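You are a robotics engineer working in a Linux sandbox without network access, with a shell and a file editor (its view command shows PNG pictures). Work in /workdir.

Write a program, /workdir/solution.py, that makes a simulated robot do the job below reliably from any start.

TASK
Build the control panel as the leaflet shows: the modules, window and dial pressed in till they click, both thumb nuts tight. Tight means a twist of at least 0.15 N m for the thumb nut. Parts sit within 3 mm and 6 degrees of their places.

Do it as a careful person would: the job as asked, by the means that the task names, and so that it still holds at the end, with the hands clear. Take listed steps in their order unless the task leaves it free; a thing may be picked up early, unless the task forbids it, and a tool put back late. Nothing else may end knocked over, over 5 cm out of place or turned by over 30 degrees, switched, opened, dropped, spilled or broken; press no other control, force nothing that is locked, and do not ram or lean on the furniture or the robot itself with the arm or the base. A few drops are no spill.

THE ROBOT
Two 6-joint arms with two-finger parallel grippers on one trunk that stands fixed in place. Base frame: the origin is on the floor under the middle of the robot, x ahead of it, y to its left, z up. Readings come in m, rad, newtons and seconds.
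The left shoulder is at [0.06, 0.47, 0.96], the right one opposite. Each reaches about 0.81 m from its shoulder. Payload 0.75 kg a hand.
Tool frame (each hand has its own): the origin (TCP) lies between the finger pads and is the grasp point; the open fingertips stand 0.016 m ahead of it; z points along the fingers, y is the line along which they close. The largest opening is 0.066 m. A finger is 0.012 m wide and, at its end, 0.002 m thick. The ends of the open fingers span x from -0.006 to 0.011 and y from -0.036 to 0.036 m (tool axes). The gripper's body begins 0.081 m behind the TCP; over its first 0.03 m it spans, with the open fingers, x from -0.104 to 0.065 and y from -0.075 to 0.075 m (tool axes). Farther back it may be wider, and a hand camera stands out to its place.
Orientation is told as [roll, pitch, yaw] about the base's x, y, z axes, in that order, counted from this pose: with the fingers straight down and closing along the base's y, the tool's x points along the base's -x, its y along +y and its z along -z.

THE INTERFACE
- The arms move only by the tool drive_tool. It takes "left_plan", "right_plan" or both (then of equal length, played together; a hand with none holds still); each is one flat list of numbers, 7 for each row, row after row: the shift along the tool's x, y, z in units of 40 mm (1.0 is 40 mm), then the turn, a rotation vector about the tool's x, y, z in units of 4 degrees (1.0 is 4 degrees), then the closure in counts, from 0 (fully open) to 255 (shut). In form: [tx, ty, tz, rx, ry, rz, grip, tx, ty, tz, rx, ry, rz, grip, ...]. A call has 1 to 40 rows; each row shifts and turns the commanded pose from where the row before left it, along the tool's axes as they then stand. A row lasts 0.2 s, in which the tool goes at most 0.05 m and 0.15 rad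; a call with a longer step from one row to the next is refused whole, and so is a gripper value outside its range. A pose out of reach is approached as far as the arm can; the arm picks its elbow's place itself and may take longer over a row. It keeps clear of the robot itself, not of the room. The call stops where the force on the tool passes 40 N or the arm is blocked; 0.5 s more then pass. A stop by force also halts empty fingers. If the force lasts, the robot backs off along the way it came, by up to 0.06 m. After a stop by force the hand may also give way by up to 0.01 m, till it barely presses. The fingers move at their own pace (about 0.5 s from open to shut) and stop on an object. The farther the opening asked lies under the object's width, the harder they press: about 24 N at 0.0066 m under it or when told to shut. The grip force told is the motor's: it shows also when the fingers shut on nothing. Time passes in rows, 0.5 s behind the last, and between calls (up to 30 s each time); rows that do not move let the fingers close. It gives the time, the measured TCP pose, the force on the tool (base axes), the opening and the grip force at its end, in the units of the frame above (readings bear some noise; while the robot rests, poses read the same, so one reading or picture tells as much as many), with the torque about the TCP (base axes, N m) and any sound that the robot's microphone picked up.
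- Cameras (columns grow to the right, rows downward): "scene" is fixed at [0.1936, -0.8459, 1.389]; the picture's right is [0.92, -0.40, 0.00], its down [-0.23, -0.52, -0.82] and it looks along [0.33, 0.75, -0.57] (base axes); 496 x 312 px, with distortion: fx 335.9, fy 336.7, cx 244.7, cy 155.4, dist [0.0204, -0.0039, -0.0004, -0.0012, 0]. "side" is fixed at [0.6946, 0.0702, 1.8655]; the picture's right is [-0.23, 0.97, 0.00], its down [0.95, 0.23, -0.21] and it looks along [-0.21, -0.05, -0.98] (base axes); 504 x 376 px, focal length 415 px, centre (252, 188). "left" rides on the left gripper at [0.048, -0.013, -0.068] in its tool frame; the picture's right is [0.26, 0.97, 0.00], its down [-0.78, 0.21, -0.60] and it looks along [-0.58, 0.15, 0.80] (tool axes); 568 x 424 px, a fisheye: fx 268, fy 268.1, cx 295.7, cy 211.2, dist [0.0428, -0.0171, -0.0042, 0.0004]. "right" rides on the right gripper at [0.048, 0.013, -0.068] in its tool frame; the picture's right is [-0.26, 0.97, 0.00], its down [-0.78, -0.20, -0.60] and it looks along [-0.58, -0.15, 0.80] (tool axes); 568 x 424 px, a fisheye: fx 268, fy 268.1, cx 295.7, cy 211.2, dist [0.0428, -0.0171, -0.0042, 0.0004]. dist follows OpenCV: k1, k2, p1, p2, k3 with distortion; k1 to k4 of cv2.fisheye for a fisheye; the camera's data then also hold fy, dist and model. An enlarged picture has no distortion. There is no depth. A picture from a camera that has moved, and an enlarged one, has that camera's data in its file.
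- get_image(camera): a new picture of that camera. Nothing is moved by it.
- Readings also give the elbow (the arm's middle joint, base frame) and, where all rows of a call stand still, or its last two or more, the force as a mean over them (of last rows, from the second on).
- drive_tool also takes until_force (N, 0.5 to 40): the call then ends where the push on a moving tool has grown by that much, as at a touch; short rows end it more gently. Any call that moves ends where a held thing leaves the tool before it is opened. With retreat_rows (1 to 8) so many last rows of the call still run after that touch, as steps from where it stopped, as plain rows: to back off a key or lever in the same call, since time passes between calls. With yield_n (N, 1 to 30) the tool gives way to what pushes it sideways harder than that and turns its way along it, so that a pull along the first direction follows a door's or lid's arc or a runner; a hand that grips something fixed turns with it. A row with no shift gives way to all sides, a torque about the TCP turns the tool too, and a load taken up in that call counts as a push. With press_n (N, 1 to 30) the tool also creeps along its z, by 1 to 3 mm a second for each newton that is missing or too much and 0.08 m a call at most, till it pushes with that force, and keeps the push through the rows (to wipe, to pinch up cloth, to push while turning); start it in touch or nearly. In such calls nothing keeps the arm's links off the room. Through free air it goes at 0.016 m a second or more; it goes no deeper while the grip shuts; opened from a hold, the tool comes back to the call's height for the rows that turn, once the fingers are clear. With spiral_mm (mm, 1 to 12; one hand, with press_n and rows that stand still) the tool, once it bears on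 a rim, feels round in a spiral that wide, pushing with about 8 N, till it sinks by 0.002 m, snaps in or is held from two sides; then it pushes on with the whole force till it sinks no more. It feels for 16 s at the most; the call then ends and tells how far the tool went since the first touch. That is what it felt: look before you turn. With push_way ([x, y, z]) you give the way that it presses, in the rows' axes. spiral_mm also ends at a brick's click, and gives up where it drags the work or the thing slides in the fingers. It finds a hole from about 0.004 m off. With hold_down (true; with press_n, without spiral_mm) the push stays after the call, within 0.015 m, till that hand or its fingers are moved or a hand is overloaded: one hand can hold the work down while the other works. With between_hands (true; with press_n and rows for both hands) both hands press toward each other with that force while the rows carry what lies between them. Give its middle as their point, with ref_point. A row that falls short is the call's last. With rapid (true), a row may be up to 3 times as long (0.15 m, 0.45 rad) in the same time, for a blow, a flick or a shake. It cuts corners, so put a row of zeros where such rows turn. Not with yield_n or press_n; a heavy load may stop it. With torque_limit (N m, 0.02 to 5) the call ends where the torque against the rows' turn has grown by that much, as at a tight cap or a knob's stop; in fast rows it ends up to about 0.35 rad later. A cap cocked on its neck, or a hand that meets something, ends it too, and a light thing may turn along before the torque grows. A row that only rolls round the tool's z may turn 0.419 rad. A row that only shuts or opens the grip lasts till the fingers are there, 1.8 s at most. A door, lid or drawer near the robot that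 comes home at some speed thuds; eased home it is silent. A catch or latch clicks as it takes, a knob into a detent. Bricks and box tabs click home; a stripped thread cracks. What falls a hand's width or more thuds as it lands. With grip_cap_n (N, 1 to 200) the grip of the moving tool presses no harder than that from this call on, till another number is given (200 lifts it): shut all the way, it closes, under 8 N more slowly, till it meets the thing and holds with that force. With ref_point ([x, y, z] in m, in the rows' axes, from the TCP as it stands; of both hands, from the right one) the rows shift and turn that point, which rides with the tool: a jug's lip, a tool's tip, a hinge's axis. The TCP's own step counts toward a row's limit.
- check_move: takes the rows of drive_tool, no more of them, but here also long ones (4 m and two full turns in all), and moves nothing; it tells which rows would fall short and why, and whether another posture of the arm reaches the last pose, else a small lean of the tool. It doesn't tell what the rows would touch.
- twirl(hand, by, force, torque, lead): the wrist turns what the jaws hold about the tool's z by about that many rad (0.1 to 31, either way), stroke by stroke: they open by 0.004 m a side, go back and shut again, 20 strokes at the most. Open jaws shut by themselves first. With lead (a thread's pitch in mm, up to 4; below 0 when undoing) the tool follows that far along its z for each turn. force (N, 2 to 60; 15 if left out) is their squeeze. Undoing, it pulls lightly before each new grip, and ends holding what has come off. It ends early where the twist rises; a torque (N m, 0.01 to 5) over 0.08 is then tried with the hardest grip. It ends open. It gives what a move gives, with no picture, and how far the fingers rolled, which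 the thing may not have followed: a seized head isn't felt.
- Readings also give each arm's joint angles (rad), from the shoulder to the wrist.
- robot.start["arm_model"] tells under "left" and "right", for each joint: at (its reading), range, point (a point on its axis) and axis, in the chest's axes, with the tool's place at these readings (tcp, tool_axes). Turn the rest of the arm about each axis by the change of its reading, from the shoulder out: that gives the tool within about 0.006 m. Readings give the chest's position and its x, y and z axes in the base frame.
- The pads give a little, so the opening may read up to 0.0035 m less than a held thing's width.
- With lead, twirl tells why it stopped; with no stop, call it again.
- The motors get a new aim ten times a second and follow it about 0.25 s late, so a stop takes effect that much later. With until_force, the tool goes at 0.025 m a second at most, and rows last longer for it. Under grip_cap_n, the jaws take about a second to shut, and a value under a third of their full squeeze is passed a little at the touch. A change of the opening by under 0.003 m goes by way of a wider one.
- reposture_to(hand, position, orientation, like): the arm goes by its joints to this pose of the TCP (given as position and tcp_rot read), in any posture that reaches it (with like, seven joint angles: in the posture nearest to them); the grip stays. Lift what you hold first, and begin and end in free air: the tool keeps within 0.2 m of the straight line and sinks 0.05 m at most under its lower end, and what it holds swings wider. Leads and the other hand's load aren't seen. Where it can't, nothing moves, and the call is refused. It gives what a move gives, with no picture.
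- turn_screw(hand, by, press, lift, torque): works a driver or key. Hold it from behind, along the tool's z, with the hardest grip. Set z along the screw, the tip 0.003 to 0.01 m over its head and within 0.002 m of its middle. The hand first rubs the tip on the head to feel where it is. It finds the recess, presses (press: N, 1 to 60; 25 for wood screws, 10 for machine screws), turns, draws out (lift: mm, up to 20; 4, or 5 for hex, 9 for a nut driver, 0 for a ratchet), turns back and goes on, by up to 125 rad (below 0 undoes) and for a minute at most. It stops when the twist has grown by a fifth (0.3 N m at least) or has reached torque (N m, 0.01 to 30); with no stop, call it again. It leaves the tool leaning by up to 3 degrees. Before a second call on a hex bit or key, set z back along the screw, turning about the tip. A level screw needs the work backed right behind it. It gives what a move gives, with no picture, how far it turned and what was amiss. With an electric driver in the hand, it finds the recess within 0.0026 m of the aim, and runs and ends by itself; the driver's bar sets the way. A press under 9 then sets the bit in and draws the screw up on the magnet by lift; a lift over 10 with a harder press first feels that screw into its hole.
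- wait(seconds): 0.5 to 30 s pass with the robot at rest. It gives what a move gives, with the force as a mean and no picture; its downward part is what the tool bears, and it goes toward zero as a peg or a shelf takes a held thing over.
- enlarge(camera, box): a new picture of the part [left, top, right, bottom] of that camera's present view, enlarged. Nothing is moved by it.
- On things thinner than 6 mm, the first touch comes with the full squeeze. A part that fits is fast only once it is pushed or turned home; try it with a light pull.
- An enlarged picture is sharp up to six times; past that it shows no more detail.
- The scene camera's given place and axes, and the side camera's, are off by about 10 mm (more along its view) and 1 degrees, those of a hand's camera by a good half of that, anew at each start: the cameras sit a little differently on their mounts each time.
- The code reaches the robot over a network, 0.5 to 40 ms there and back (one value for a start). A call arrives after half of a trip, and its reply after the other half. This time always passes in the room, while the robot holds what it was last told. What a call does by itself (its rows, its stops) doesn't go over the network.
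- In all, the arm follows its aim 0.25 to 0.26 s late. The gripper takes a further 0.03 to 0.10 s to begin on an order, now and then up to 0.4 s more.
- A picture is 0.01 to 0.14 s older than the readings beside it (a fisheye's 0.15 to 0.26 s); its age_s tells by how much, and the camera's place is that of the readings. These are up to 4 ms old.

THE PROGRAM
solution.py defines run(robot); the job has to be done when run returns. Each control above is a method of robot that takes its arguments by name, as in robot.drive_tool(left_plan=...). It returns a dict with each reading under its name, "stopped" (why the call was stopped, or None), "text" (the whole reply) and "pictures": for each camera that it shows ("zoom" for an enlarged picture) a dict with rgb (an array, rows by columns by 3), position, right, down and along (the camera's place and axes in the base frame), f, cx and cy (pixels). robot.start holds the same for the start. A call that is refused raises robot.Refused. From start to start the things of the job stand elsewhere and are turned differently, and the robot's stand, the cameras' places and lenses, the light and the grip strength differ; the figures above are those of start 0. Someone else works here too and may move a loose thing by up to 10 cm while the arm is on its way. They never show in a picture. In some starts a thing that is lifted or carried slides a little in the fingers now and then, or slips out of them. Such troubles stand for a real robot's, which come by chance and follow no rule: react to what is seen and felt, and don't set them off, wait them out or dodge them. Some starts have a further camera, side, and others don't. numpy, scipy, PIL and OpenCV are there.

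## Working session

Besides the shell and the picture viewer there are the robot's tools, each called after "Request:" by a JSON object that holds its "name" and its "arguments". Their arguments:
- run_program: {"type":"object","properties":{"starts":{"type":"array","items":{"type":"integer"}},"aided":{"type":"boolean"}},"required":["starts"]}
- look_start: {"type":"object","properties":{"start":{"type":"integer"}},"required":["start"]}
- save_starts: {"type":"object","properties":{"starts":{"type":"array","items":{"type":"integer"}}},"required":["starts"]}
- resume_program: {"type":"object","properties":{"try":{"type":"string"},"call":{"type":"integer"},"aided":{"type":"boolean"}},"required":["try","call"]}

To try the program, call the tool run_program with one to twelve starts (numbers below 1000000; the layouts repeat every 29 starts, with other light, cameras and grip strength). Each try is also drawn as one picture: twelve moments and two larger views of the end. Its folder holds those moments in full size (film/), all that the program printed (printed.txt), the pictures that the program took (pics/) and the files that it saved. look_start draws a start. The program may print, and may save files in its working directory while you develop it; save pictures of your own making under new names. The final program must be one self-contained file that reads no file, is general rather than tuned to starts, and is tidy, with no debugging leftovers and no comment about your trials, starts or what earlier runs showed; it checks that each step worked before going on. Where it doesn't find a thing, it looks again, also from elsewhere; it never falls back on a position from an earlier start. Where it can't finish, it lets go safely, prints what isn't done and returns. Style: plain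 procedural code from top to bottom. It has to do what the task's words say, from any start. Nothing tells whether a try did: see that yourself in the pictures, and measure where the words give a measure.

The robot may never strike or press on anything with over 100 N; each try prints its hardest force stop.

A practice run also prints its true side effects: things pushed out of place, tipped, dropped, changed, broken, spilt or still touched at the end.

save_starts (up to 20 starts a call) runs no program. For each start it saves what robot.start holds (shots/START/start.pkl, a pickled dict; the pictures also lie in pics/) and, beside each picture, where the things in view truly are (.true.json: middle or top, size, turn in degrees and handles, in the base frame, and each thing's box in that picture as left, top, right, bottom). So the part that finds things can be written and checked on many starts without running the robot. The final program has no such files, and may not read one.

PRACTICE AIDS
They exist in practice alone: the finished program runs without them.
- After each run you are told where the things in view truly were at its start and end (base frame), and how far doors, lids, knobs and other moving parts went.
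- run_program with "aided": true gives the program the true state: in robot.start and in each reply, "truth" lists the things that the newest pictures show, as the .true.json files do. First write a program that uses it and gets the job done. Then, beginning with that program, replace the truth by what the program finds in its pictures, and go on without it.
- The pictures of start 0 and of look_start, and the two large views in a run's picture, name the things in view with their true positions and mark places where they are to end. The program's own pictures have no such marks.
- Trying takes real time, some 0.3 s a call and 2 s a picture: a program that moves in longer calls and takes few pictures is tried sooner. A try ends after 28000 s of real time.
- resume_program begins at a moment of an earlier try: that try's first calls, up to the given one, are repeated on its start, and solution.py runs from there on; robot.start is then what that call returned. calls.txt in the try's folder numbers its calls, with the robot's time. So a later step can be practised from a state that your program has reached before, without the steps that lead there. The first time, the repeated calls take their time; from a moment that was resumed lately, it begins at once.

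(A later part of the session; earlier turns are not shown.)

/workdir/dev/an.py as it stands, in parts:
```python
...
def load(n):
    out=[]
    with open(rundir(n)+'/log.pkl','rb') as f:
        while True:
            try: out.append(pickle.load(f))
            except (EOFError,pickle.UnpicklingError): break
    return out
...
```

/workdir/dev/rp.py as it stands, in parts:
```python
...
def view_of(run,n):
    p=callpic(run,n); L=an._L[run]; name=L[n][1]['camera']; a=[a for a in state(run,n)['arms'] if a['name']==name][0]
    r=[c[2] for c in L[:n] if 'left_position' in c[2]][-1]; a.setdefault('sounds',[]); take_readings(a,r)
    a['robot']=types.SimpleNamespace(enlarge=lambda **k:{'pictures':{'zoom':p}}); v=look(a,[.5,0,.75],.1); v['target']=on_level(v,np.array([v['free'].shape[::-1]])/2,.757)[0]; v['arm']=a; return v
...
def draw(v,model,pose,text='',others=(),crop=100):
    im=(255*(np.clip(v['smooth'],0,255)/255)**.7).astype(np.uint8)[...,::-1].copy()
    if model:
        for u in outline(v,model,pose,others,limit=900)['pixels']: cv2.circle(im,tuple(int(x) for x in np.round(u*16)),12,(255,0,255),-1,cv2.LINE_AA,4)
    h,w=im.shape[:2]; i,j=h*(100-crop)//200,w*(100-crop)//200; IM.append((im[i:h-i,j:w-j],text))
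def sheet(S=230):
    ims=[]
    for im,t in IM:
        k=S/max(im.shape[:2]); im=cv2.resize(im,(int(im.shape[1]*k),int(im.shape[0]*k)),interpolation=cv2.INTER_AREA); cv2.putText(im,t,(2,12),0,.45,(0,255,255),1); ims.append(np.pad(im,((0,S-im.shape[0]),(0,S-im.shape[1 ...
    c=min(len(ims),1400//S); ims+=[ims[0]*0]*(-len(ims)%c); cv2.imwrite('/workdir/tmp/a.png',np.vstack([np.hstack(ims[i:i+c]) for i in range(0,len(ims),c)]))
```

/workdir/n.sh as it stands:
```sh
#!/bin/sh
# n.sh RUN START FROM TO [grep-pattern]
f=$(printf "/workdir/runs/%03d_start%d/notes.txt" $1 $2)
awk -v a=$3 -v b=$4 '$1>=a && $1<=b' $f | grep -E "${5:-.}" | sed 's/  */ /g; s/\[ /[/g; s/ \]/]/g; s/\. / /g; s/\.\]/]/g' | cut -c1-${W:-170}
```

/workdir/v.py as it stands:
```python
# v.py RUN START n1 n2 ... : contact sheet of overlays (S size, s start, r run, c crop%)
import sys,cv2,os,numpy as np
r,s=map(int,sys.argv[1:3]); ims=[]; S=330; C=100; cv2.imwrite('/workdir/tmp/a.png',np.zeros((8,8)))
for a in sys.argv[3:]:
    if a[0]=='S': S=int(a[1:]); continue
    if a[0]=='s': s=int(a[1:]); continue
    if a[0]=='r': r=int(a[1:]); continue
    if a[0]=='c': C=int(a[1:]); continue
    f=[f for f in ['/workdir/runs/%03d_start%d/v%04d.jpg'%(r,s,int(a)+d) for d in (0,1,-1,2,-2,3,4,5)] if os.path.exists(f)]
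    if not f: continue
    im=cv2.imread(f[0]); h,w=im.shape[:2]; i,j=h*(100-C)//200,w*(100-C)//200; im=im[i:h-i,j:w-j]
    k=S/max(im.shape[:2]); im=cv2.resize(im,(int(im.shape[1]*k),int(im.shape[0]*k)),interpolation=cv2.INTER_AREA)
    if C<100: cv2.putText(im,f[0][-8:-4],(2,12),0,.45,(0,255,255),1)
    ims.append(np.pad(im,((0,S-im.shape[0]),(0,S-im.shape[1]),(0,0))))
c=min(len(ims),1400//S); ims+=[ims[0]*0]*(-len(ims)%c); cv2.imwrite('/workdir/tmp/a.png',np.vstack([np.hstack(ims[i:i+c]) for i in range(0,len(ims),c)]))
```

```bash
cd /workdir; W=150 ./n.sh 23 3 66 330 | grep -vE "search|approach|examine|gap|hover|seat cost" | head -130
```

```text
69 label 0.86
69 STEP 0 circuit board 0 call 69 t=138 cpu=48
71 plan left 0.17 lean 0.55 width 19.70 stretch 406.37
73 panel 0.67 [0.1 0.3 -0.5 0.3 0 0]
73 panel 0.67 [0.1 0.3 -0.5 0.3 0 0]
80 hold 0.88 [-0.9 0.1 0.5 -0.2 -0 0.2]
82 hold 0.88 [0 0 0.1 0.1 -0 0]
86 slid [1 0] [-3.7 1.4 -3.2] 8.10
87 slid [1 0] [3 1.4 -6.5] 1.30
88 slid [1 0] [2.7 1.8 -8.2] -5.90
89 down 0 [-0.7 3.4 2.8 0.7 1.2 0.2] 3.20
90 down 0 [-0.6 3.3 -0.5 0.6 1.1 0.3] 6.70
94 TRUE circuit board [0 0] foot 8.00 yaw 0.00 tilt 0 housing [0.526, 0.204] -92.00
94 STEP 0 circuit board 1 call 94 t=169 cpu=50
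96 seated? [-0.8 1.4 0 -0.3 -0.2 -2.7]
96 DONE circuit board False 0
96 STEP 1 selector switch 0 call 96 t=172 cpu=51
98 plan left 0.01 lean 0.47 width 28.00 stretch 345.48
104 hold 0.90 [0.5 0 0.1 -0.2 0.2 0]
106 hold 0.87 [0 0.1 0.3 -0.1 0.4 -0.1]
107 panel 0.89 [0.5 -0.7 -0.3 0.1 -0.1 0.1]
110 slid [0.7 -0.7] [-3.9 2.4 -1.8] 5.10
111 slid [0.7 -0.7] [3.1 -2.6 -4.5] 2.70
112 TEXT heard: snap
112 slid [0.7 -0.7] [3.1 -3.7 -4.7] 2.50
116 TRUE selector switch [-86.1 1] foot 10.00 yaw 180.00 tilt 0 housing [0.528, 0.2] -92.00
116 STEP 1 selector switch 1 call 116 t=196 cpu=53
119 panel 0.92 [2 -3.3 0.2 -0 -0.1 -0.3]
119 seated? [-0.1 -0.3 0.9 -0.6 -0 0.3]
119 DONE selector switch False 0
119 STEP 13 light ring 0 call 119 t=198 cpu=53
123 plan left 0.07 lean 0.57 width 40.00 stretch 522.92
132 hold 0.83 [-0.9 0.1 -0.3 0.1 6.9 5.3]
134 hold 0.86 [0 -0 -0.1 0.5 -0 4.6]
135 panel 0.85 [-0.3 0.2 -0.2 0 -0.2 0]
137 slid [-0.9 0.4] [3.6 -0.7 -0.2] 4.80
138 slid [-0.9 0.4] [-2.3 1.2 -2.4] -2.90
139 slid [-0.9 0.4] [-5.5 1.5 -6.9] 2.50
140 down 0 [-7.5 1.8 7.3 0.3 0.5 -0.2] 3.40
141 down 0 [-8.6 2.5 0.6 0.2 0.5 -0.2] 7.20
142 down 0 [-8.5 2.5 0.5 0.2 0.5 -0.2] 11.00
146 TRUE light ring [-86 -1.5] foot 22.00 yaw -34.00 tilt 0 housing [0.523, 0.202] -91.00
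146 STEP 13 light ring 1 call 146 t=232 cpu=56
151 panel 0.91 [-4.6 1.5 0.4 -0.1 0.1 1.8]
151 seated? [-0.7 0 0.9 2.3 -6.9 0]
151 plan left 0.25 lean 7.18 width 40.00 stretch 477.95
158 hold 0.83 [-0.9 -0 -0.2 0.7 6.8 1.6]
160 hold 0.84 [0 -0 0.1 0.7 0.1 5.2]
161 panel 0.89 [-0.5 0 -0.5 0 -0.2 -0.3]
164 slid [-0.9 0.4] [2.2 -1.1 -0.5] 7.10
165 slid [-0.9 0.4] [-2.3 0.5 -1.3] -4.60
166 slid [-0.9 0.4] [-4 0.3 -6] 1.80
167 down 0 [-6.2 1.3 7.7 0.5 0.9 -0.3] 2.30
168 down 0 [-7.9 1.7 0.7 0.6 1.3 -0.3] 6.40
169 down 0 [-7.5 1.6 0.4 0.6 1.2 -0.3] 9.90
173 TRUE light ring [-86 -0.5] foot 22.00 yaw -85.00 tilt 0 housing [0.519, 0.203] -89.00
173 STEP 13 light ring 2 call 173 t=264 cpu=59
176 panel 0.91 [-4.8 1.2 0 -0 -0.1 1.7]
176 seated? [0.2 -0.2 0.3 0 0.1 0]
176 DONE light ring False 0
176 STEP 14 fascia 0 call 176 t=266 cpu=60
179 plan left 9.02 lean 32.95 width 19.30 stretch 535.69
182 panel 0.96 [-1.5 1.5 -0.1 -0.1 -0.1 0.1]
189 hold 0.99 [0.9 2.1 9.1 -10.5 0.5 1.7]
191 hold 0.98 [0.2 -0 -0.1 0.1 0 -0]
194 set down [2.8 -1.3 -3.4 -0.4 -0.3 -0]
197 STEP 14 fascia 1 call 197 t=301 cpu=62
199 plan left 1.09 lean 11.33 width 19.30 stretch 539.68
201 panel 0.94 [0.6 -0 0.2 -0 -0.1 -0.1]
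210 hold 0.95 [-1.8 -0.1 -1.7 0.4 -0.4 -0.4]
212 hold 0.97 [0 0 -0.1 -0.3 0.1 -0]
215 slid [1 0] [-2.5 -0 -0.3] 6.40
216 slid [1 0] [1.5 -0.4 -3.4] 1.60
217 slid [1 0] [2 0.2 -8] -5.80
218 down 0 [1.7 0.1 0.7 0.4 0.2 -0.2] 8.20
219 down 0 [1.9 0.2 0.6 0.5 0.2 -0.2] 9.30
223 TRUE fascia [-1 0] foot 20.00 yaw -1.00 tilt 0 housing [0.519, 0.203] -89.00
223 STEP 14 fascia 2 call 223 t=333 cpu=64
225 seated? [0.8 -0.8 1 0.2 -0.5 -0.3]
225 DONE fascia False 0
225 STEP 15 thumb nut 0 call 225 t=336 cpu=65
227 plan left 0.40 lean 0.31 width 22.00 stretch 539.92
233 hold 0.85 [1.7 -0 -1.9 -0 0 0.3]
235 hold 0.81 [-0 0.1 -0 -0.3 0 0.2]
236 panel 0.97 [0.9 -0.4 -0.4 0 -0.2 -0]
239 slid [-1 0.3] [2.4 -2.1 -2] 5.80
240 slid [-1 0.3] [-2.8 0.7 -1.4] -3.30
241 slid [-1 0.3] [-2.3 -0.1 -4.1] 1.70
242 TEXT fingers rolled: 2.653 | strokes: 4 | stopped: the grip shut on nothing
242 twirl [522.1 339.6 795.9] 41.40
246 STEP 15 thumb nut 1 call 246 t=433 cpu=66
```

```bash
cd /workdir; W=150 ./n.sh 23 3 243 540 | grep -vE "approach|gap|seat cost|slid" | head -120; sed -n 241,246p runs/023_start3/calls.txt | cut -c1-200
```

```text
246 STEP 15 thumb nut 1 call 246 t=433 cpu=66
248 examine thumb nut left 0.32 [-9.3 -0.1 -2] tilt 98.71 foot 22.86
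250 examine thumb nut left 0.43 [15.1 4.5 9.2] tilt 63.54 foot 34.78
252 examine thumb nut left 0.27 [-4.3 -8.1 13] tilt 80.19 foot 38.49
254 examine thumb nut left 0.43 [-0.8 -3.1 -13.4] tilt 98.84 foot 11.49
258 search thumb nut 2.25 [558.8 203 757.7]
260 examine thumb nut left 0.79 [-3.3 -0.2 -1.1] tilt 105.07 foot -4.00
262 examine thumb nut left 0.90 [-4.6 4.6 4.4] tilt 105.50 foot 1.49
264 examine thumb nut left 0.40 [-16.6 -0.2 4.1] tilt 84.60 foot 2.46
266 examine thumb nut left 0.46 [-15.4 5.4 -2.3] tilt 50.90 foot -3.29
266 search thumb nut 2.08 [653.1 204.8 758.7]
268 examine thumb nut left 0.63 [4.1 -5.8 11.6] tilt 80.19 foot 10.81
270 examine thumb nut left 0.68 [4 -6.6 22.4] tilt 90.89 foot 21.90
272 examine thumb nut left 0.59 [6.4 -5.3 23.6] tilt 96.37 foot 22.45
274 examine thumb nut left 0.66 [12.2 -6.2 25.4] tilt 79.67 foot 24.59
299 search thumb nut 2.16 [652.1 223.4 760.6]
302 examine thumb nut left 0.49 [1.7 -1 -1.6] tilt 55.98 foot -0.12
304 examine thumb nut left 0.47 [1.1 3 0.4] tilt 65.97 foot 1.43
306 examine thumb nut left 0.55 [0.5 -2 -4] tilt 104.32 foot -4.01
308 examine thumb nut left 0.47 [-1.7 0.7 2.9] tilt 51.62 foot 4.71
308 search thumb nut 2.12 [500.8 352.7 755.6]
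310 examine thumb nut left 0.70 [11.9 3.5 1.6] tilt 131.24 foot -4.01
312 examine thumb nut left 0.00 [11.9 3.5 -3.4] tilt 0.00 foot -4.00
314 examine thumb nut left 0.80 [12.1 1 0.5] tilt 150.71 foot -4.02
316 examine thumb nut left 0.44 [17.7 5.3 8] tilt 87.35 foot 4.26
341 search thumb nut 2.19 [649.5 222.2 762]
344 examine thumb nut left 0.48 [2 3.1 1] tilt 55.74 foot 3.94
346 examine thumb nut left 0.44 [0.6 12.2 6.7] tilt 69.55 foot 9.09
348 examine thumb nut left 0.50 [2.9 2 -5.5] tilt 103.28 foot -4.00
350 examine thumb nut left 0.61 [-2.3 3.1 1.6] tilt 121.70 foot 2.33
350 search thumb nut 2.14 [470.9 198.4 755.6]
352 examine thumb nut left 0.88 [-1 -1.5 0.6] tilt 100.31 foot -4.00
354 examine thumb nut left 0.89 [-2.7 -1.7 1] tilt 105.68 foot -4.04
354 plan left 64.16 lean 25.68 width 22.00 stretch 423.58
356 hover 0.32 [-3.3 0 6.8 -0.8 7.9 0.8]
356 TROUBLE the thumb nut isn't where it was
356 STEP 15 thumb nut 2 call 356 t=676 cpu=132
358 examine thumb nut left 0.81 [1.9 -0.6 1.2] tilt 100.67 foot -2.44
360 examine thumb nut left 0.85 [-0.6 -0.4 -0] tilt 105.26 foot -4.02
360 plan left 63.30 lean 25.26 width 22.00 stretch 420.56
362 hover 0.38 [-1.2 10.5 0.5 -0.4 14.2 -1.6]
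362 TROUBLE the thumb nut isn't where it was
362 STEP 15 thumb nut 3 call 362 t=692 cpu=135
364 examine thumb nut left 0.62 [-1.7 2.1 -0.3] tilt 101.24 foot -4.05
366 examine thumb nut left 0.73 [-1.6 0.4 6.3] tilt 106.88 foot 2.19
368 examine thumb nut left 0.82 [-0.9 15.6 12.6] tilt 93.04 foot 9.74
370 examine thumb nut left 0.53 [-1.2 19.2 -0.1] tilt 58.28 foot -2.61
374 search thumb nut 2.36 [476.2 122.8 756.2]
376 examine thumb nut left 0.35 [-1.2 0.5 0.4] tilt 105.02 foot -4.00
378 examine thumb nut left 0.93 [-5.2 0.1 0.4] tilt 105.28 foot -4.00
380 examine thumb nut left 0.43 [-2.1 -12.6 -0.3] tilt 96.53 foot -4.00
382 examine thumb nut left 0.75 [-3.2 6.8 13.3] tilt 61.48 foot 10.16
382 search thumb nut 2.28 [471.8 181 757.8]
384 examine thumb nut left 0.83 [-2.1 14.4 0.3] tilt 99.79 foot -2.13
386 examine thumb nut left 0.87 [-4.4 15.3 -1.1] tilt 105.03 foot -4.02
386 plan left 64.29 lean 56.66 width 22.00 stretch 384.94
388 hover 0.15 [-3.8 0.4 3.5 0.7 1.8 -2.7]
388 TROUBLE the thumb nut isn't where it was
388 STEP 15 thumb nut 4 call 388 t=755 cpu=151
390 examine thumb nut left 0.81 [2.8 1.9 1] tilt 100.68 foot -2.71
392 examine thumb nut left 0.86 [0.1 0 -0] tilt 104.89 foot -4.06
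392 plan left 65.45 lean 24.89 width 22.00 stretch 421.46
394 hover 0.30 [0.9 -9.7 2 -0.5 9.9 -2.4]
394 TROUBLE the thumb nut isn't where it was
394 GIVE UP the thumb nut doesn't get into its seat
394 STEP 16 thumb nut 0 call 394 t=771 cpu=154
396 panel 0.95 [-8.5 8.3 0.2 -0 0 2.3]
400 TROUBLE something is in the way
400 STEP 16 thumb nut 1 call 400 t=781 cpu=154
402 panel 0.96 [0.4 0.1 0.3 -0.1 -0 -0.1]
406 TROUBLE something is in the way
406 STEP 16 thumb nut 2 call 406 t=786 cpu=154
408 panel 0.96 [0.3 -0.1 0 -0 -0 -0]
412 TROUBLE something is in the way
412 STEP 16 thumb nut 3 call 412 t=792 cpu=154
414 panel 0.96 [-0 -0 -0 -0.1 -0 -0]
418 TROUBLE something is in the way
418 STEP 16 thumb nut 4 call 418 t=798 cpu=155
420 panel 0.96 [0.2 -0.3 0.1 -0 -0 -0.1]
424 TROUBLE something is in the way
425 GIVE UP the thumb nut doesn't get into its seat
425 STEP 17 dial 0 call 425 t=805 cpu=155
428 examine dial right 0.78 [-0.5 -0.4 0.4] tilt 1.44 foot 0.24
428 plan right 5.35 lean 21.18 width 46.00 stretch 533.12
430 hover 0.84 [-0.2 0.2 -0.5 0.4 0.1 1.6]
436 hold 0.63 [-0.2 0.2 -0.6 -0.1 0.6 1.3]
436 hold 0.63 [-0.2 0.2 -0.6 -0.1 0.6 1.3]
438 hold 0.75 [0.1 0 -0.2 -0.3 -0 -0.5]
440 set down [-0.2 0.8 1.2 0.8 -0.5 -0.2]
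443 STEP 17 dial 1 call 443 t=828 cpu=157
445 examine dial right 0.91 [0.5 1.1 -0.1] tilt 1.39 foot 0.38
445 plan left 0.07 lean 1.39 width 46.00 stretch 530.36
448 hover 0.75 [-0.9 -0.1 -1 -1 -0.5 -1.9]
452 TROUBLE something is in the way
453 STEP 17 dial 2 call 453 t=842 cpu=157
455 examine dial left 0.81 [-0.3 0.3 0] tilt 2.19 foot -0.92
455 plan left 0.20 lean 2.19 width 46.00 stretch 522.71
457 hover 0.80 [1 -0.5 -0.2 0.9 0.9 1.9]
461 TROUBLE something is in the way
462 STEP 17 dial 3 call 462 t=854 cpu=158
464 examine dial left 0.81 [-1 0.6 0.4] tilt 2.32 foot -0.74
464 plan left 0.24 lean 2.32 width 46.00 stretch 525.71
466 hover 0.79 [-0.6 -0 -0.3 -1.7 0.9 -2]
470 TROUBLE something is in the way
471 STEP 17 dial 4 call 471 t=865 cpu=158
473 examine dial left 0.81 [0.3 -0.1 0.2] tilt 2.35 foot -0.87
473 plan left 0.47 lean 2.35 width 46.00 stretch 520.03
475 hover 0.82 [1.6 0.4 -0.5 1.4 2 4.4]
479 TROUBLE something is in the way
480 GIVE UP the dial doesn't get into its seat
480 STEP 18 window 0 call 480 t=877 cpu=159
483 examine window right 0.87 [-0.3 1.1 -5.3] tilt 1.64 foot -1.90
483 plan right 5.84 lean 1.64 width 32.00 stretch 451.54
485 hover 0.83 [-0 0.8 -0.3 -1 -0.3 -0]
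490 hold 0.67 [0.9 0 0.8 -0.3 -0.3 -0.1]
490 hold 0.67 [0.9 0 0.8 -0.3 -0.3 -0.1]
492 hold 0.75 [4 0.2 -0.3 -1.1 -1.3 -0.1]
494 set down [-1.7 -1.1 -1.2 0.4 -0.3 -0.2]
497 STEP 18 window 1 call 497 t=902 cpu=161
499 examine window right 0.83 [0.2 -0 -0.1] tilt 1.76 foot -2.36
241 361.9 s drive_tool
242 429.8 s twirl
243 431.0 s drive_tool
244 432.3 s drive_tool
245 433.6 s drive_tool
246 433.6 s get_image
```

View /workdir/runs/023_start3/film.png

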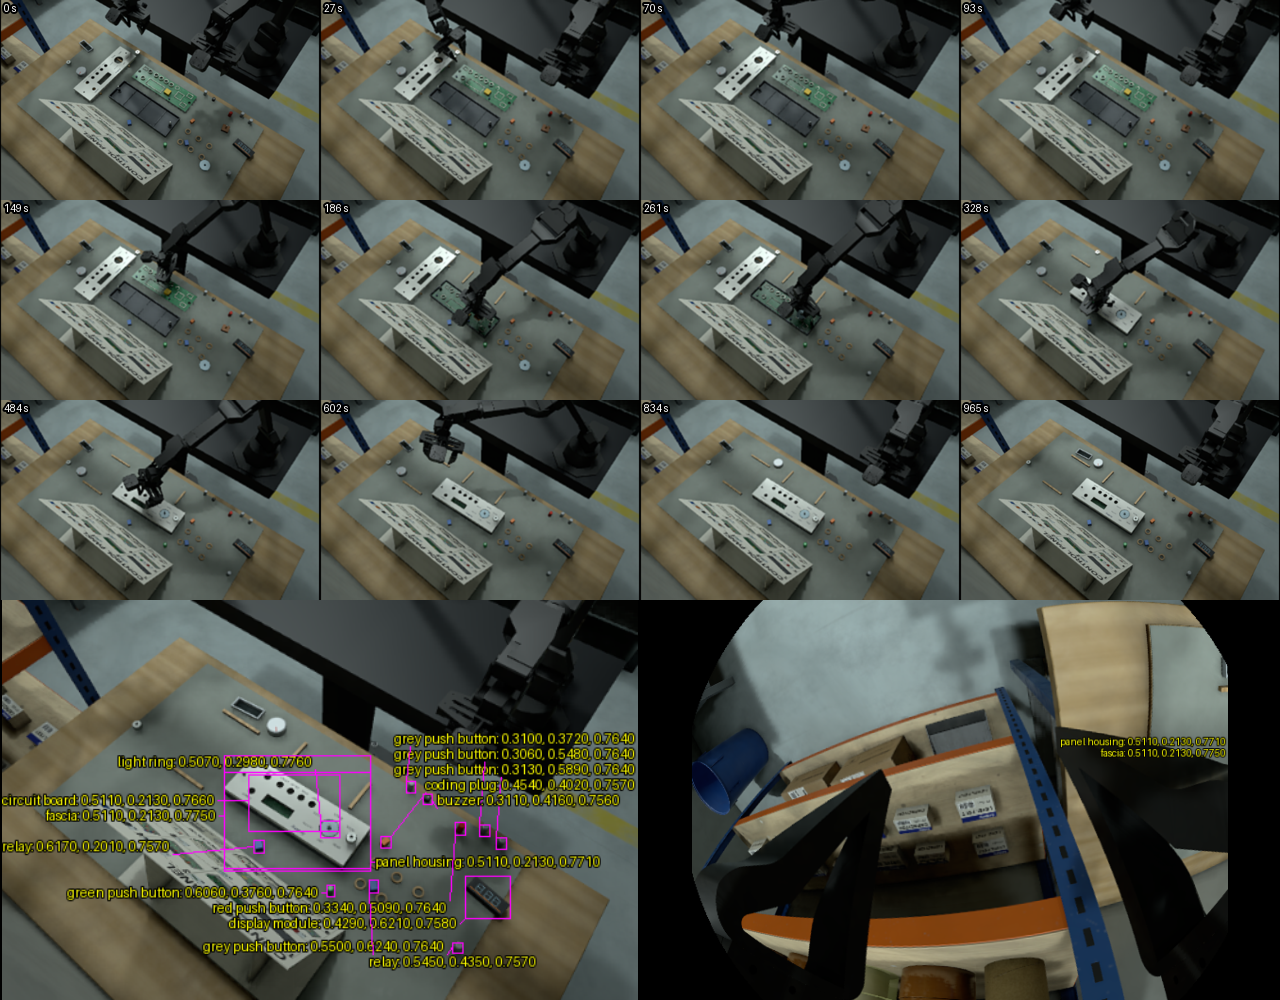

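```bash
cd /workdir/dev; cat > t5.py <<'E'
from rp import *
for run in ((23,3),(23,6)):
    L=load(run)
    for n,c in enumerate(L):
        if c[0]=='twirl':
            h=c[1]['hand']; print(run,n,c[1],round(c[2]['time']-L[n-1][2]['time']),{k:v for k,v in c[2].items() if not k.startswith(('left','right','chest','text','truth','pict','time'))})
            for r in (L[n-1][2],c[2]): print('  ',r[h+'_position'],r[h+'_joint angles'][-1],r[h+'_torque'],r[h+'_ft_force'],r[h+'_finger_gap'])
for run,n in (((23,3),235),((23,3),248),((23,3),250),((23,3),254),((23,3),448)):
    v=view_of(run,n); draw(v,None,None,'%d'%(n))
sheet(280)
E
python3 t5.py; cd ..;  W=150 ./n.sh 23 6 66 540 | grep -E "STEP|TROUBLE|TRUE|DONE|twirl|TEXT|nut|dial" | head -70
```

```text
(23, 3) 242 {'hand': 'left', 'by': 31, 'force': 15, 'torque': 0.25, 'lead': 1} 68 {'stopped': 'the grip shut on nothing', 'fingers rolled': 2.653, 'strokes': 4}
   [0.5189, 0.3423, 0.8116] -0.016 [0.07, -0.13, 0.03] [-9.0, 1.9, 1.7] 0.0207
   [0.5216, 0.3345, 0.7982] -3.063 [-0.09, 0.05, 0.07] [3.6, -2.0, -1.1] 0.0414
(23, 6) 210 {'hand': 'left', 'by': 31, 'force': 15, 'torque': 0.25, 'lead': 1} 36 {'stopped': 'the arm has no room for the strokes', 'fingers rolled': 4.067, 'strokes': 5}
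   [0.4928, 0.0886, 0.8063] 1.436 [0.13, 0.21, -0.1] [15.9, -13.2, -4.1] 0.0206
   [0.4847, 0.089, 0.8001] -3.06 [0.01, 0.19, 0.06] [2.5, -1.7, 1.5] 0.0207
68 STEP 0 circuit board 0 call 68 t=135 cpu=46
96 TRUE circuit board [0 0] foot 8.00 yaw 0.00 tilt 0 housing [0.497, -0.051] -91.00
96 STEP 0 circuit board 1 call 96 t=169 cpu=48
98 DONE circuit board False 0
98 STEP 1 selector switch 0 call 98 t=172 cpu=49
115 TEXT heard: snap
119 TRUE selector switch [-85 1] foot 10.00 yaw 88.00 tilt 0 housing [0.494, -0.048] -90.00
119 STEP 1 selector switch 1 call 119 t=202 cpu=51
122 DONE selector switch False 0
122 STEP 13 light ring 0 call 122 t=204 cpu=57
138 TEXT heard: pop
141 TEXT heard: snap
145 TRUE light ring [-85 -1] foot 22.00 yaw 73.00 tilt 0 housing [0.492, -0.047] -90.00
145 STEP 13 light ring 1 call 145 t=237 cpu=58
148 DONE light ring False 0
148 STEP 14 fascia 0 call 148 t=238 cpu=59
173 TRUE fascia [1 -1] foot 20.00 yaw 0.00 tilt 0 housing [0.492, -0.048] -90.00
173 STEP 14 fascia 1 call 173 t=278 cpu=61
175 DONE fascia False 0
175 STEP 15 thumb nut 0 call 175 t=283 cpu=61
177 examine thumb nut right 0.89 [-0.5 -0.7 -0.1] tilt 0.30 foot -0.48
190 STEP 15 thumb nut 1 call 190 t=302 cpu=63
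192 examine thumb nut right 0.86 [0.3 -0.5 0.7] tilt 0.18 foot -0.24
210 TEXT fingers rolled: 4.067 | strokes: 5 | stopped: the arm has no room for the strokes
210 twirl [478.1 90.7 797.7] 20.70
214 STEP 15 thumb nut 2 call 214 t=368 cpu=64
216 examine thumb nut left 0.77 [-1.6 0.8 6.4] tilt 0.58 foot 38.19
223 TROUBLE something is in the way
223 STEP 15 thumb nut 3 call 223 t=382 cpu=65
225 examine thumb nut left 0.77 [-1.2 0.2 0.1] tilt 0.61 foot 37.71
232 TROUBLE something is in the way
232 STEP 15 thumb nut 4 call 232 t=392 cpu=65
234 examine thumb nut left 0.77 [-0.3 0.3 1.1] tilt 0.69 foot 38.46
241 TROUBLE something is in the way
241 GIVE UP the thumb nut doesn't get into its seat
241 STEP 16 thumb nut 0 call 241 t=401 cpu=66
243 examine thumb nut left 0.80 [0.2 -0.2 -0.1] tilt 0.59 foot 37.72
249 TROUBLE something is in the way
249 STEP 16 thumb nut 1 call 249 t=411 cpu=67
251 examine thumb nut left 0.78 [0.5 -0.9 0.7] tilt 0.49 foot 38.04
257 TROUBLE something is in the way
257 STEP 16 thumb nut 2 call 257 t=424 cpu=68
259 examine thumb nut left 0.79 [-1.2 -1.5 0.7] tilt 0.58 foot 38.25
265 TROUBLE something is in the way
265 STEP 16 thumb nut 3 call 265 t=438 cpu=69
267 examine thumb nut left 0.79 [-2.2 -0.4 0.3] tilt 0.69 foot 38.13
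273 TROUBLE something is in the way
273 STEP 16 thumb nut 4 call 273 t=453 cpu=69
275 examine thumb nut left 0.77 [-1.6 -1.6 0.3] tilt 0.59 foot 38.02
281 TROUBLE something is in the way
281 GIVE UP the thumb nut doesn't get into its seat
281 STEP 17 dial 0 call 281 t=465 cpu=70
284 examine dial right 0.04 [3.1 9.3 14.3] tilt 88.14 foot 0.79
286 examine dial right 0.05 [11.6 3 17.4] tilt 80.45 foot 3.00
288 examine dial right 0.04 [10.4 13.7 14.3] tilt 100.23 foot -0.19
290 examine dial right 0.16 [13.4 -0.1 16.4] tilt 100.35 foot 1.90
294 search dial 2.73 [528.6 -429.5 758.8]
296 examine dial right 0.93 [0.4 -0.1 0.9] tilt 178.45 foot 0.91
298 examine dial right 0.94 [0 -1.4 3] tilt 178.43 foot 3.00
312 STEP 17 dial 1 call 312 t=523 cpu=75
314 examine dial right 0.91 [-0.2 -1.7 2.4] tilt 89.28 foot 2.38
316 examine dial right 0.80 [0.5 -2.3 1.7] tilt 89.89 foot 1.70
318 examine dial right 0.78 [-0.3 -0.3 2.3] tilt 91.64 foot 2.11
326 TROUBLE the dial can't be made out between the fingers
328 TEXT right hand out of reach, approached as far as the arm can: row 19 (row 19: the arm would meet the robot's body; short by 0.017 m and 0.0 rad)
329 TEXT right hand out of reach, approached as far as the arm can: row 1 (row 1: the arm would meet the robot's body; short by 0.005 m and 0.017 rad)
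```

View /workdir/tmp/a.png

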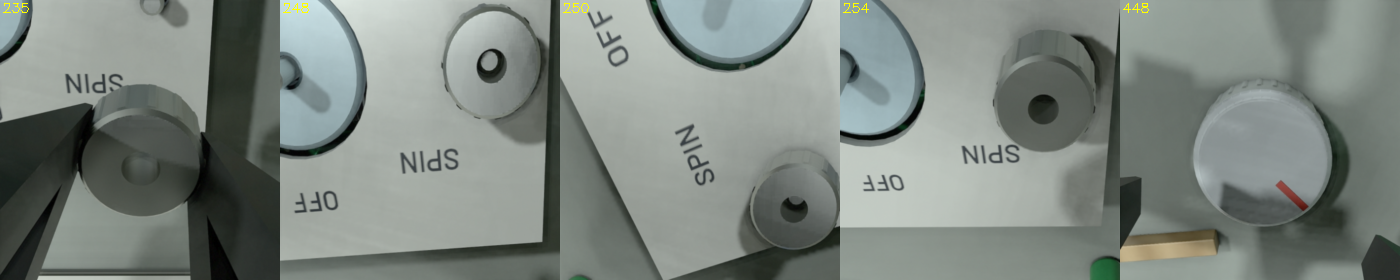

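```bash
cd /workdir; W=110 ./n.sh 23 3 394 400 "approach|slide"; W=110 ./n.sh 23 3 449 452 approach; W=110 ./n.sh 23 3 499 540 | head -40; W=110 ./n.sh 23 6 216 223; echo; W=120 ./n.sh 23 13 66 150 | grep -vE "search|gap|seat cost" | head -75
```

```text
394 slide panel left 0.00 [-35.5 29.4 0 0 0 0]
397 approach [-6.5 -2.2 -17.2] [3 19 21 3 -33 3]
398 approach [-6.6 -2.1 -17.1] [16 27 25 2 -40 -1]
399 approach [-6.7 -2.1 -17.1] [16 28 25 -0 -38 12]
400 slide panel left 0.00 [-30.3 19.5 0 0 0 0]
449 approach [-4.6 1.4 -8.3] [6 -3 21 11 -26 -3]
450 approach [-2.6 0.9 -5] [7 -2 16 13 -21 -7]
451 approach [-2.5 0.8 -4.8] [7 -2 11 10 -15 -2]
499 examine window right 0.83 [0.2 -0 -0.1] tilt 1.76 foot -2.36
499 plan left 1.95 lean 16.15 width 32.00 stretch 535.07
502 hover 0.81 [-3.4 2.6 0.2 -0.5 2.3 0.1]
503 approach [-6.6 -2.2 -11] [2 7 11 25 -28 -16]
504 approach [-4.5 -0.9 -8.4] [12 8 11 22 -26 -16]
505 approach [-4.2 -0.9 -8.2] [11 7 9 19 -23 -15]
506 TROUBLE something is in the way
507 STEP 18 window 2 call 507 t=918 cpu=161
509 examine window left 0.83 [0.4 -0.1 -0.6] tilt 1.21 foot -2.43
509 plan left 3.28 lean 24.17 width 32.00 stretch 520.13
511 hover 0.95 [1.7 0.9 -0.7 -0.5 1.6 -0.2]
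512 approach [-7.6 -0.7 -13.2] [4 12 -10 22 -17 -17]
513 approach [-5 -1.7 -7.4] [14 12 2 23 -14 -15]
514 approach [-3.6 -1.9 -6.4] [12 10 -4 21 -10 -15]
515 TROUBLE something is in the way
516 STEP 18 window 3 call 516 t=931 cpu=162
518 examine window left 0.84 [-1.8 -0.6 0.7] tilt 1.20 foot -2.43
518 plan left 3.88 lean 14.12 width 32.00 stretch 538.40
520 hover 0.84 [-0.1 -0.5 0.7 -2.4 0.8 -0.1]
521 approach [-7 -1.5 -13] [3 11 9 20 -24 -15]
522 approach [-3.1 -1.6 -7.3] [10 10 5 26 -24 -19]
523 approach [-2 -1.4 -6.5] [9 7 3 16 -23 -13]
524 TROUBLE something is in the way
525 STEP 18 window 4 call 525 t=945 cpu=163
527 examine window left 0.84 [-0 0.2 -0.8] tilt 1.24 foot -2.58
527 plan left 5.27 lean 24.10 width 32.00 stretch 520.15
529 hover 0.94 [1.2 1.3 -1.5 -0.3 1.6 -0.2]
530 approach [-9.9 -0.5 -14.4] [6 12 -6 25 -16 -18]
531 approach [-3.7 0.4 -7.7] [10 9 10 33 -17 -21]
532 approach [-2 0.8 -7.4] [6 7 5 23 -14 -16]
533 TROUBLE something is in the way
534 GIVE UP the window doesn't get into its seat
216 examine thumb nut left 0.77 [-1.6 0.8 6.4] tilt 0.58 foot 38.19
217 panel 0.99 [-2.7 1.2 0.5 -0.1 0 0.8]
217 seated? [-0.1 -0.3 4.3 -0.2 0.5 0]
217 plan left 3.61 lean 7.52 width 22.00 stretch 542.64
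219 hover 0.81 [1.2 -0.4 -0.6 0.4 -0.3 0.6]
220 approach [-2.5 4.7 -14.9] [4 17 0 -5 2 17]
221 approach [-1.1 1.5 -8.1] [-4 13 0 -11 -0 28]
222 approach [-1.5 2.3 -6.1] [5 7 -2 -5 4 20]
223 TROUBLE something is in the way
223 STEP 15 thumb nut 3 call 223 t=382 cpu=65

66 examine housing right 0.76 [-3.3 -1 -0.7] tilt 1.01 foot -2.37
68 label 0.60
68 STEP 0 circuit board 0 call 68 t=134 cpu=45
70 examine circuit board right 0.92 [-0.4 0.2 -0] tilt 0.33 foot 8.21
70 plan right 0.61 lean 0.33 width 19.70 stretch 445.01
72 panel 0.64 [0.1 -0.2 0.5 -0.2 -0.1 0.2]
72 panel 0.64 [0.1 -0.2 0.5 -0.2 -0.1 0.2]
74 hover 0.88 [-0.1 -0.5 0 0 0.2 -0.1]
75 approach [-1.4 0.4 0.2] [-3 -7 -1 -0 0 -5]
78 hold 0.84 [-0.7 0.6 -1 -0 -0.2 -1]
80 hold 0.84 [0 0.2 0.1 -0 0.1 -0.1]
81 approach [1 0.7 3.4] [6 -41 -2 -6 -2 8]
82 approach [0.9 1.4 1.6] [6 -39 -19 -2 -0 2]
83 approach [0.2 0.9 0.8] [6 -36 -21 5 -2 -10]
85 slid [1 0] [-1.7 -1.5 -0.2] 7.50
86 slid [1 0] [3.6 0.7 -0.5] 7.00
87 slid [1 0] [4.9 1.1 0.4] -0.60
88 down 0 [5.1 1.3 21.7 0.3 -0.4 -0.4] 12.00
89 down 1.20 [6.4 0.1 18.3 0.5 -0.5 -0.8] 3.20
90 down 0 [6.1 0.2 14.4 0.5 -0.6 -1] 8.10
91 down 0 [6.2 0.4 14.4 0.5 -0.6 -1] 11.60
92 down 1.20 [6.2 0.7 14.5 0.6 -0.7 -1] 9.50
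93 down 2.40 [5.2 -1.1 7.9 0.4 -0.3 -1.2] -5.70
94 down 0 [3.8 -2.4 0.3 0.2 -0 -1.3] 7.10
98 TRUE circuit board [-0.1 -1] foot 8.00 yaw 0.00 tilt 0 housing [0.508, -0.105] -85.00
98 STEP 0 circuit board 1 call 98 t=176 cpu=47
100 examine circuit board right 0.89 [-3.6 3.1 0.5] tilt 0.37 foot 7.69
100 seated? [0.2 0.7 0.7 0.4 -0.2 4.2]
100 DONE circuit board False 0
100 STEP 1 selector switch 0 call 100 t=178 cpu=48
103 examine selector switch left 0.88 [-0.2 -1.3 -0.5] tilt 0.26 foot -0.40
103 plan left 7.29 lean 0.26 width 28.00 stretch 431.78
105 hover 0.82 [-0.2 0.3 1.4 -0 -0.4 -0.7]
106 approach [0.5 -0 -0.3] [-5 -4 -4 -5 0 2]
109 hold 0.79 [-1.5 0 0.1 0.4 0.4 -0.3]
111 hold 0.76 [0.1 -0 -0 0.1 0.2 -0]
113 set down [0.4 -0.1 0.8 -0.1 -0 -0.2]
116 STEP 1 selector switch 1 call 116 t=201 cpu=50
118 examine selector switch left 0.89 [-0.9 0.2 -0.7] tilt 0.30 foot -0.06
118 plan right 4.76 lean 30.24 width 6.00 stretch 530.57
121 hover 0.78 [-0.8 -0.1 0.7 0.2 -0.2 0]
122 approach [0.5 2 2.1] [7 -7 -11 -3 3 7]
123 approach [-0.1 1.1 2.1] [7 -12 -17 -4 -4 7]
124 approach [0.2 0.1 1.4] [5 -42 -2 -0 0 3]
127 hold 0.57 [-2.1 -0.1 -0.5 -0.3 -1.3 -0.4]
127 hold 0.57 [-2.1 -0.1 -0.5 -0.3 -1.3 -0.4]
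129 hold 0.64 [0.4 0.2 -0.2 -0.5 0.9 0.2]
129 hold 0.64 [0.4 0.2 -0.2 -0.5 0.9 0.2]
130 panel 0.83 [-0 -0.3 -0.6 0.2 -0.1 -0]
131 approach [0.9 0.8 1.5] [5 -6 -13 1 8 1]
132 slid [0.6 0.8] [-2.8 -3.3 -1.8] 4.40
133 slid [0.6 0.8] [3 2.9 -4.6] 2.90
134 TEXT heard: snap
134 slid [0.6 0.8] [3.6 3.6 -4.3] 2.40
138 TRUE selector switch [-85.2 -0.1] foot 10.00 yaw -90.00 tilt 0 housing [0.51, -0.102] -86.00
138 STEP 1 selector switch 2 call 138 t=229 cpu=52
140 examine selector switch right 0.68 [0.2 -0.1 0] tilt 0.05 foot 10.57
142 examine selector switch right 0.72 [0 -2.6 3.5] tilt 2.08 foot 13.45
143 panel 0.85 [3.6 3 -0.3 0.3 -0.1 -0.6]
143 seated? [-1.2 -2.7 4.1 -1.9 1.4 0.5]
143 plan right 4.47 lean 27.92 width 6.00 stretch 537.77
145 hover 0.68 [-0.9 1.9 -5.7 1.3 -1 -0.2]
146 approach [0.6 -0.5 0.5] [5 -10 1 -5 -5 -0]
149 hold 0.48 [-3.6 -1.1 -0.1 1.4 -0.4 0.2]
149 hold 0.39 [-5.4 -0 -2.7 -4 -38.9 -0]
149 TROUBLE the selector switch can't be made out between the fingers
```

```bash
cd /workdir; ./n.sh 23 6 60 66 "dial"; python3 v.py 23 6 S270 284 296 298 314 2>/dev/null
```

```text
64 search dial 2.78 [464.4 -435.6 758.7]
```

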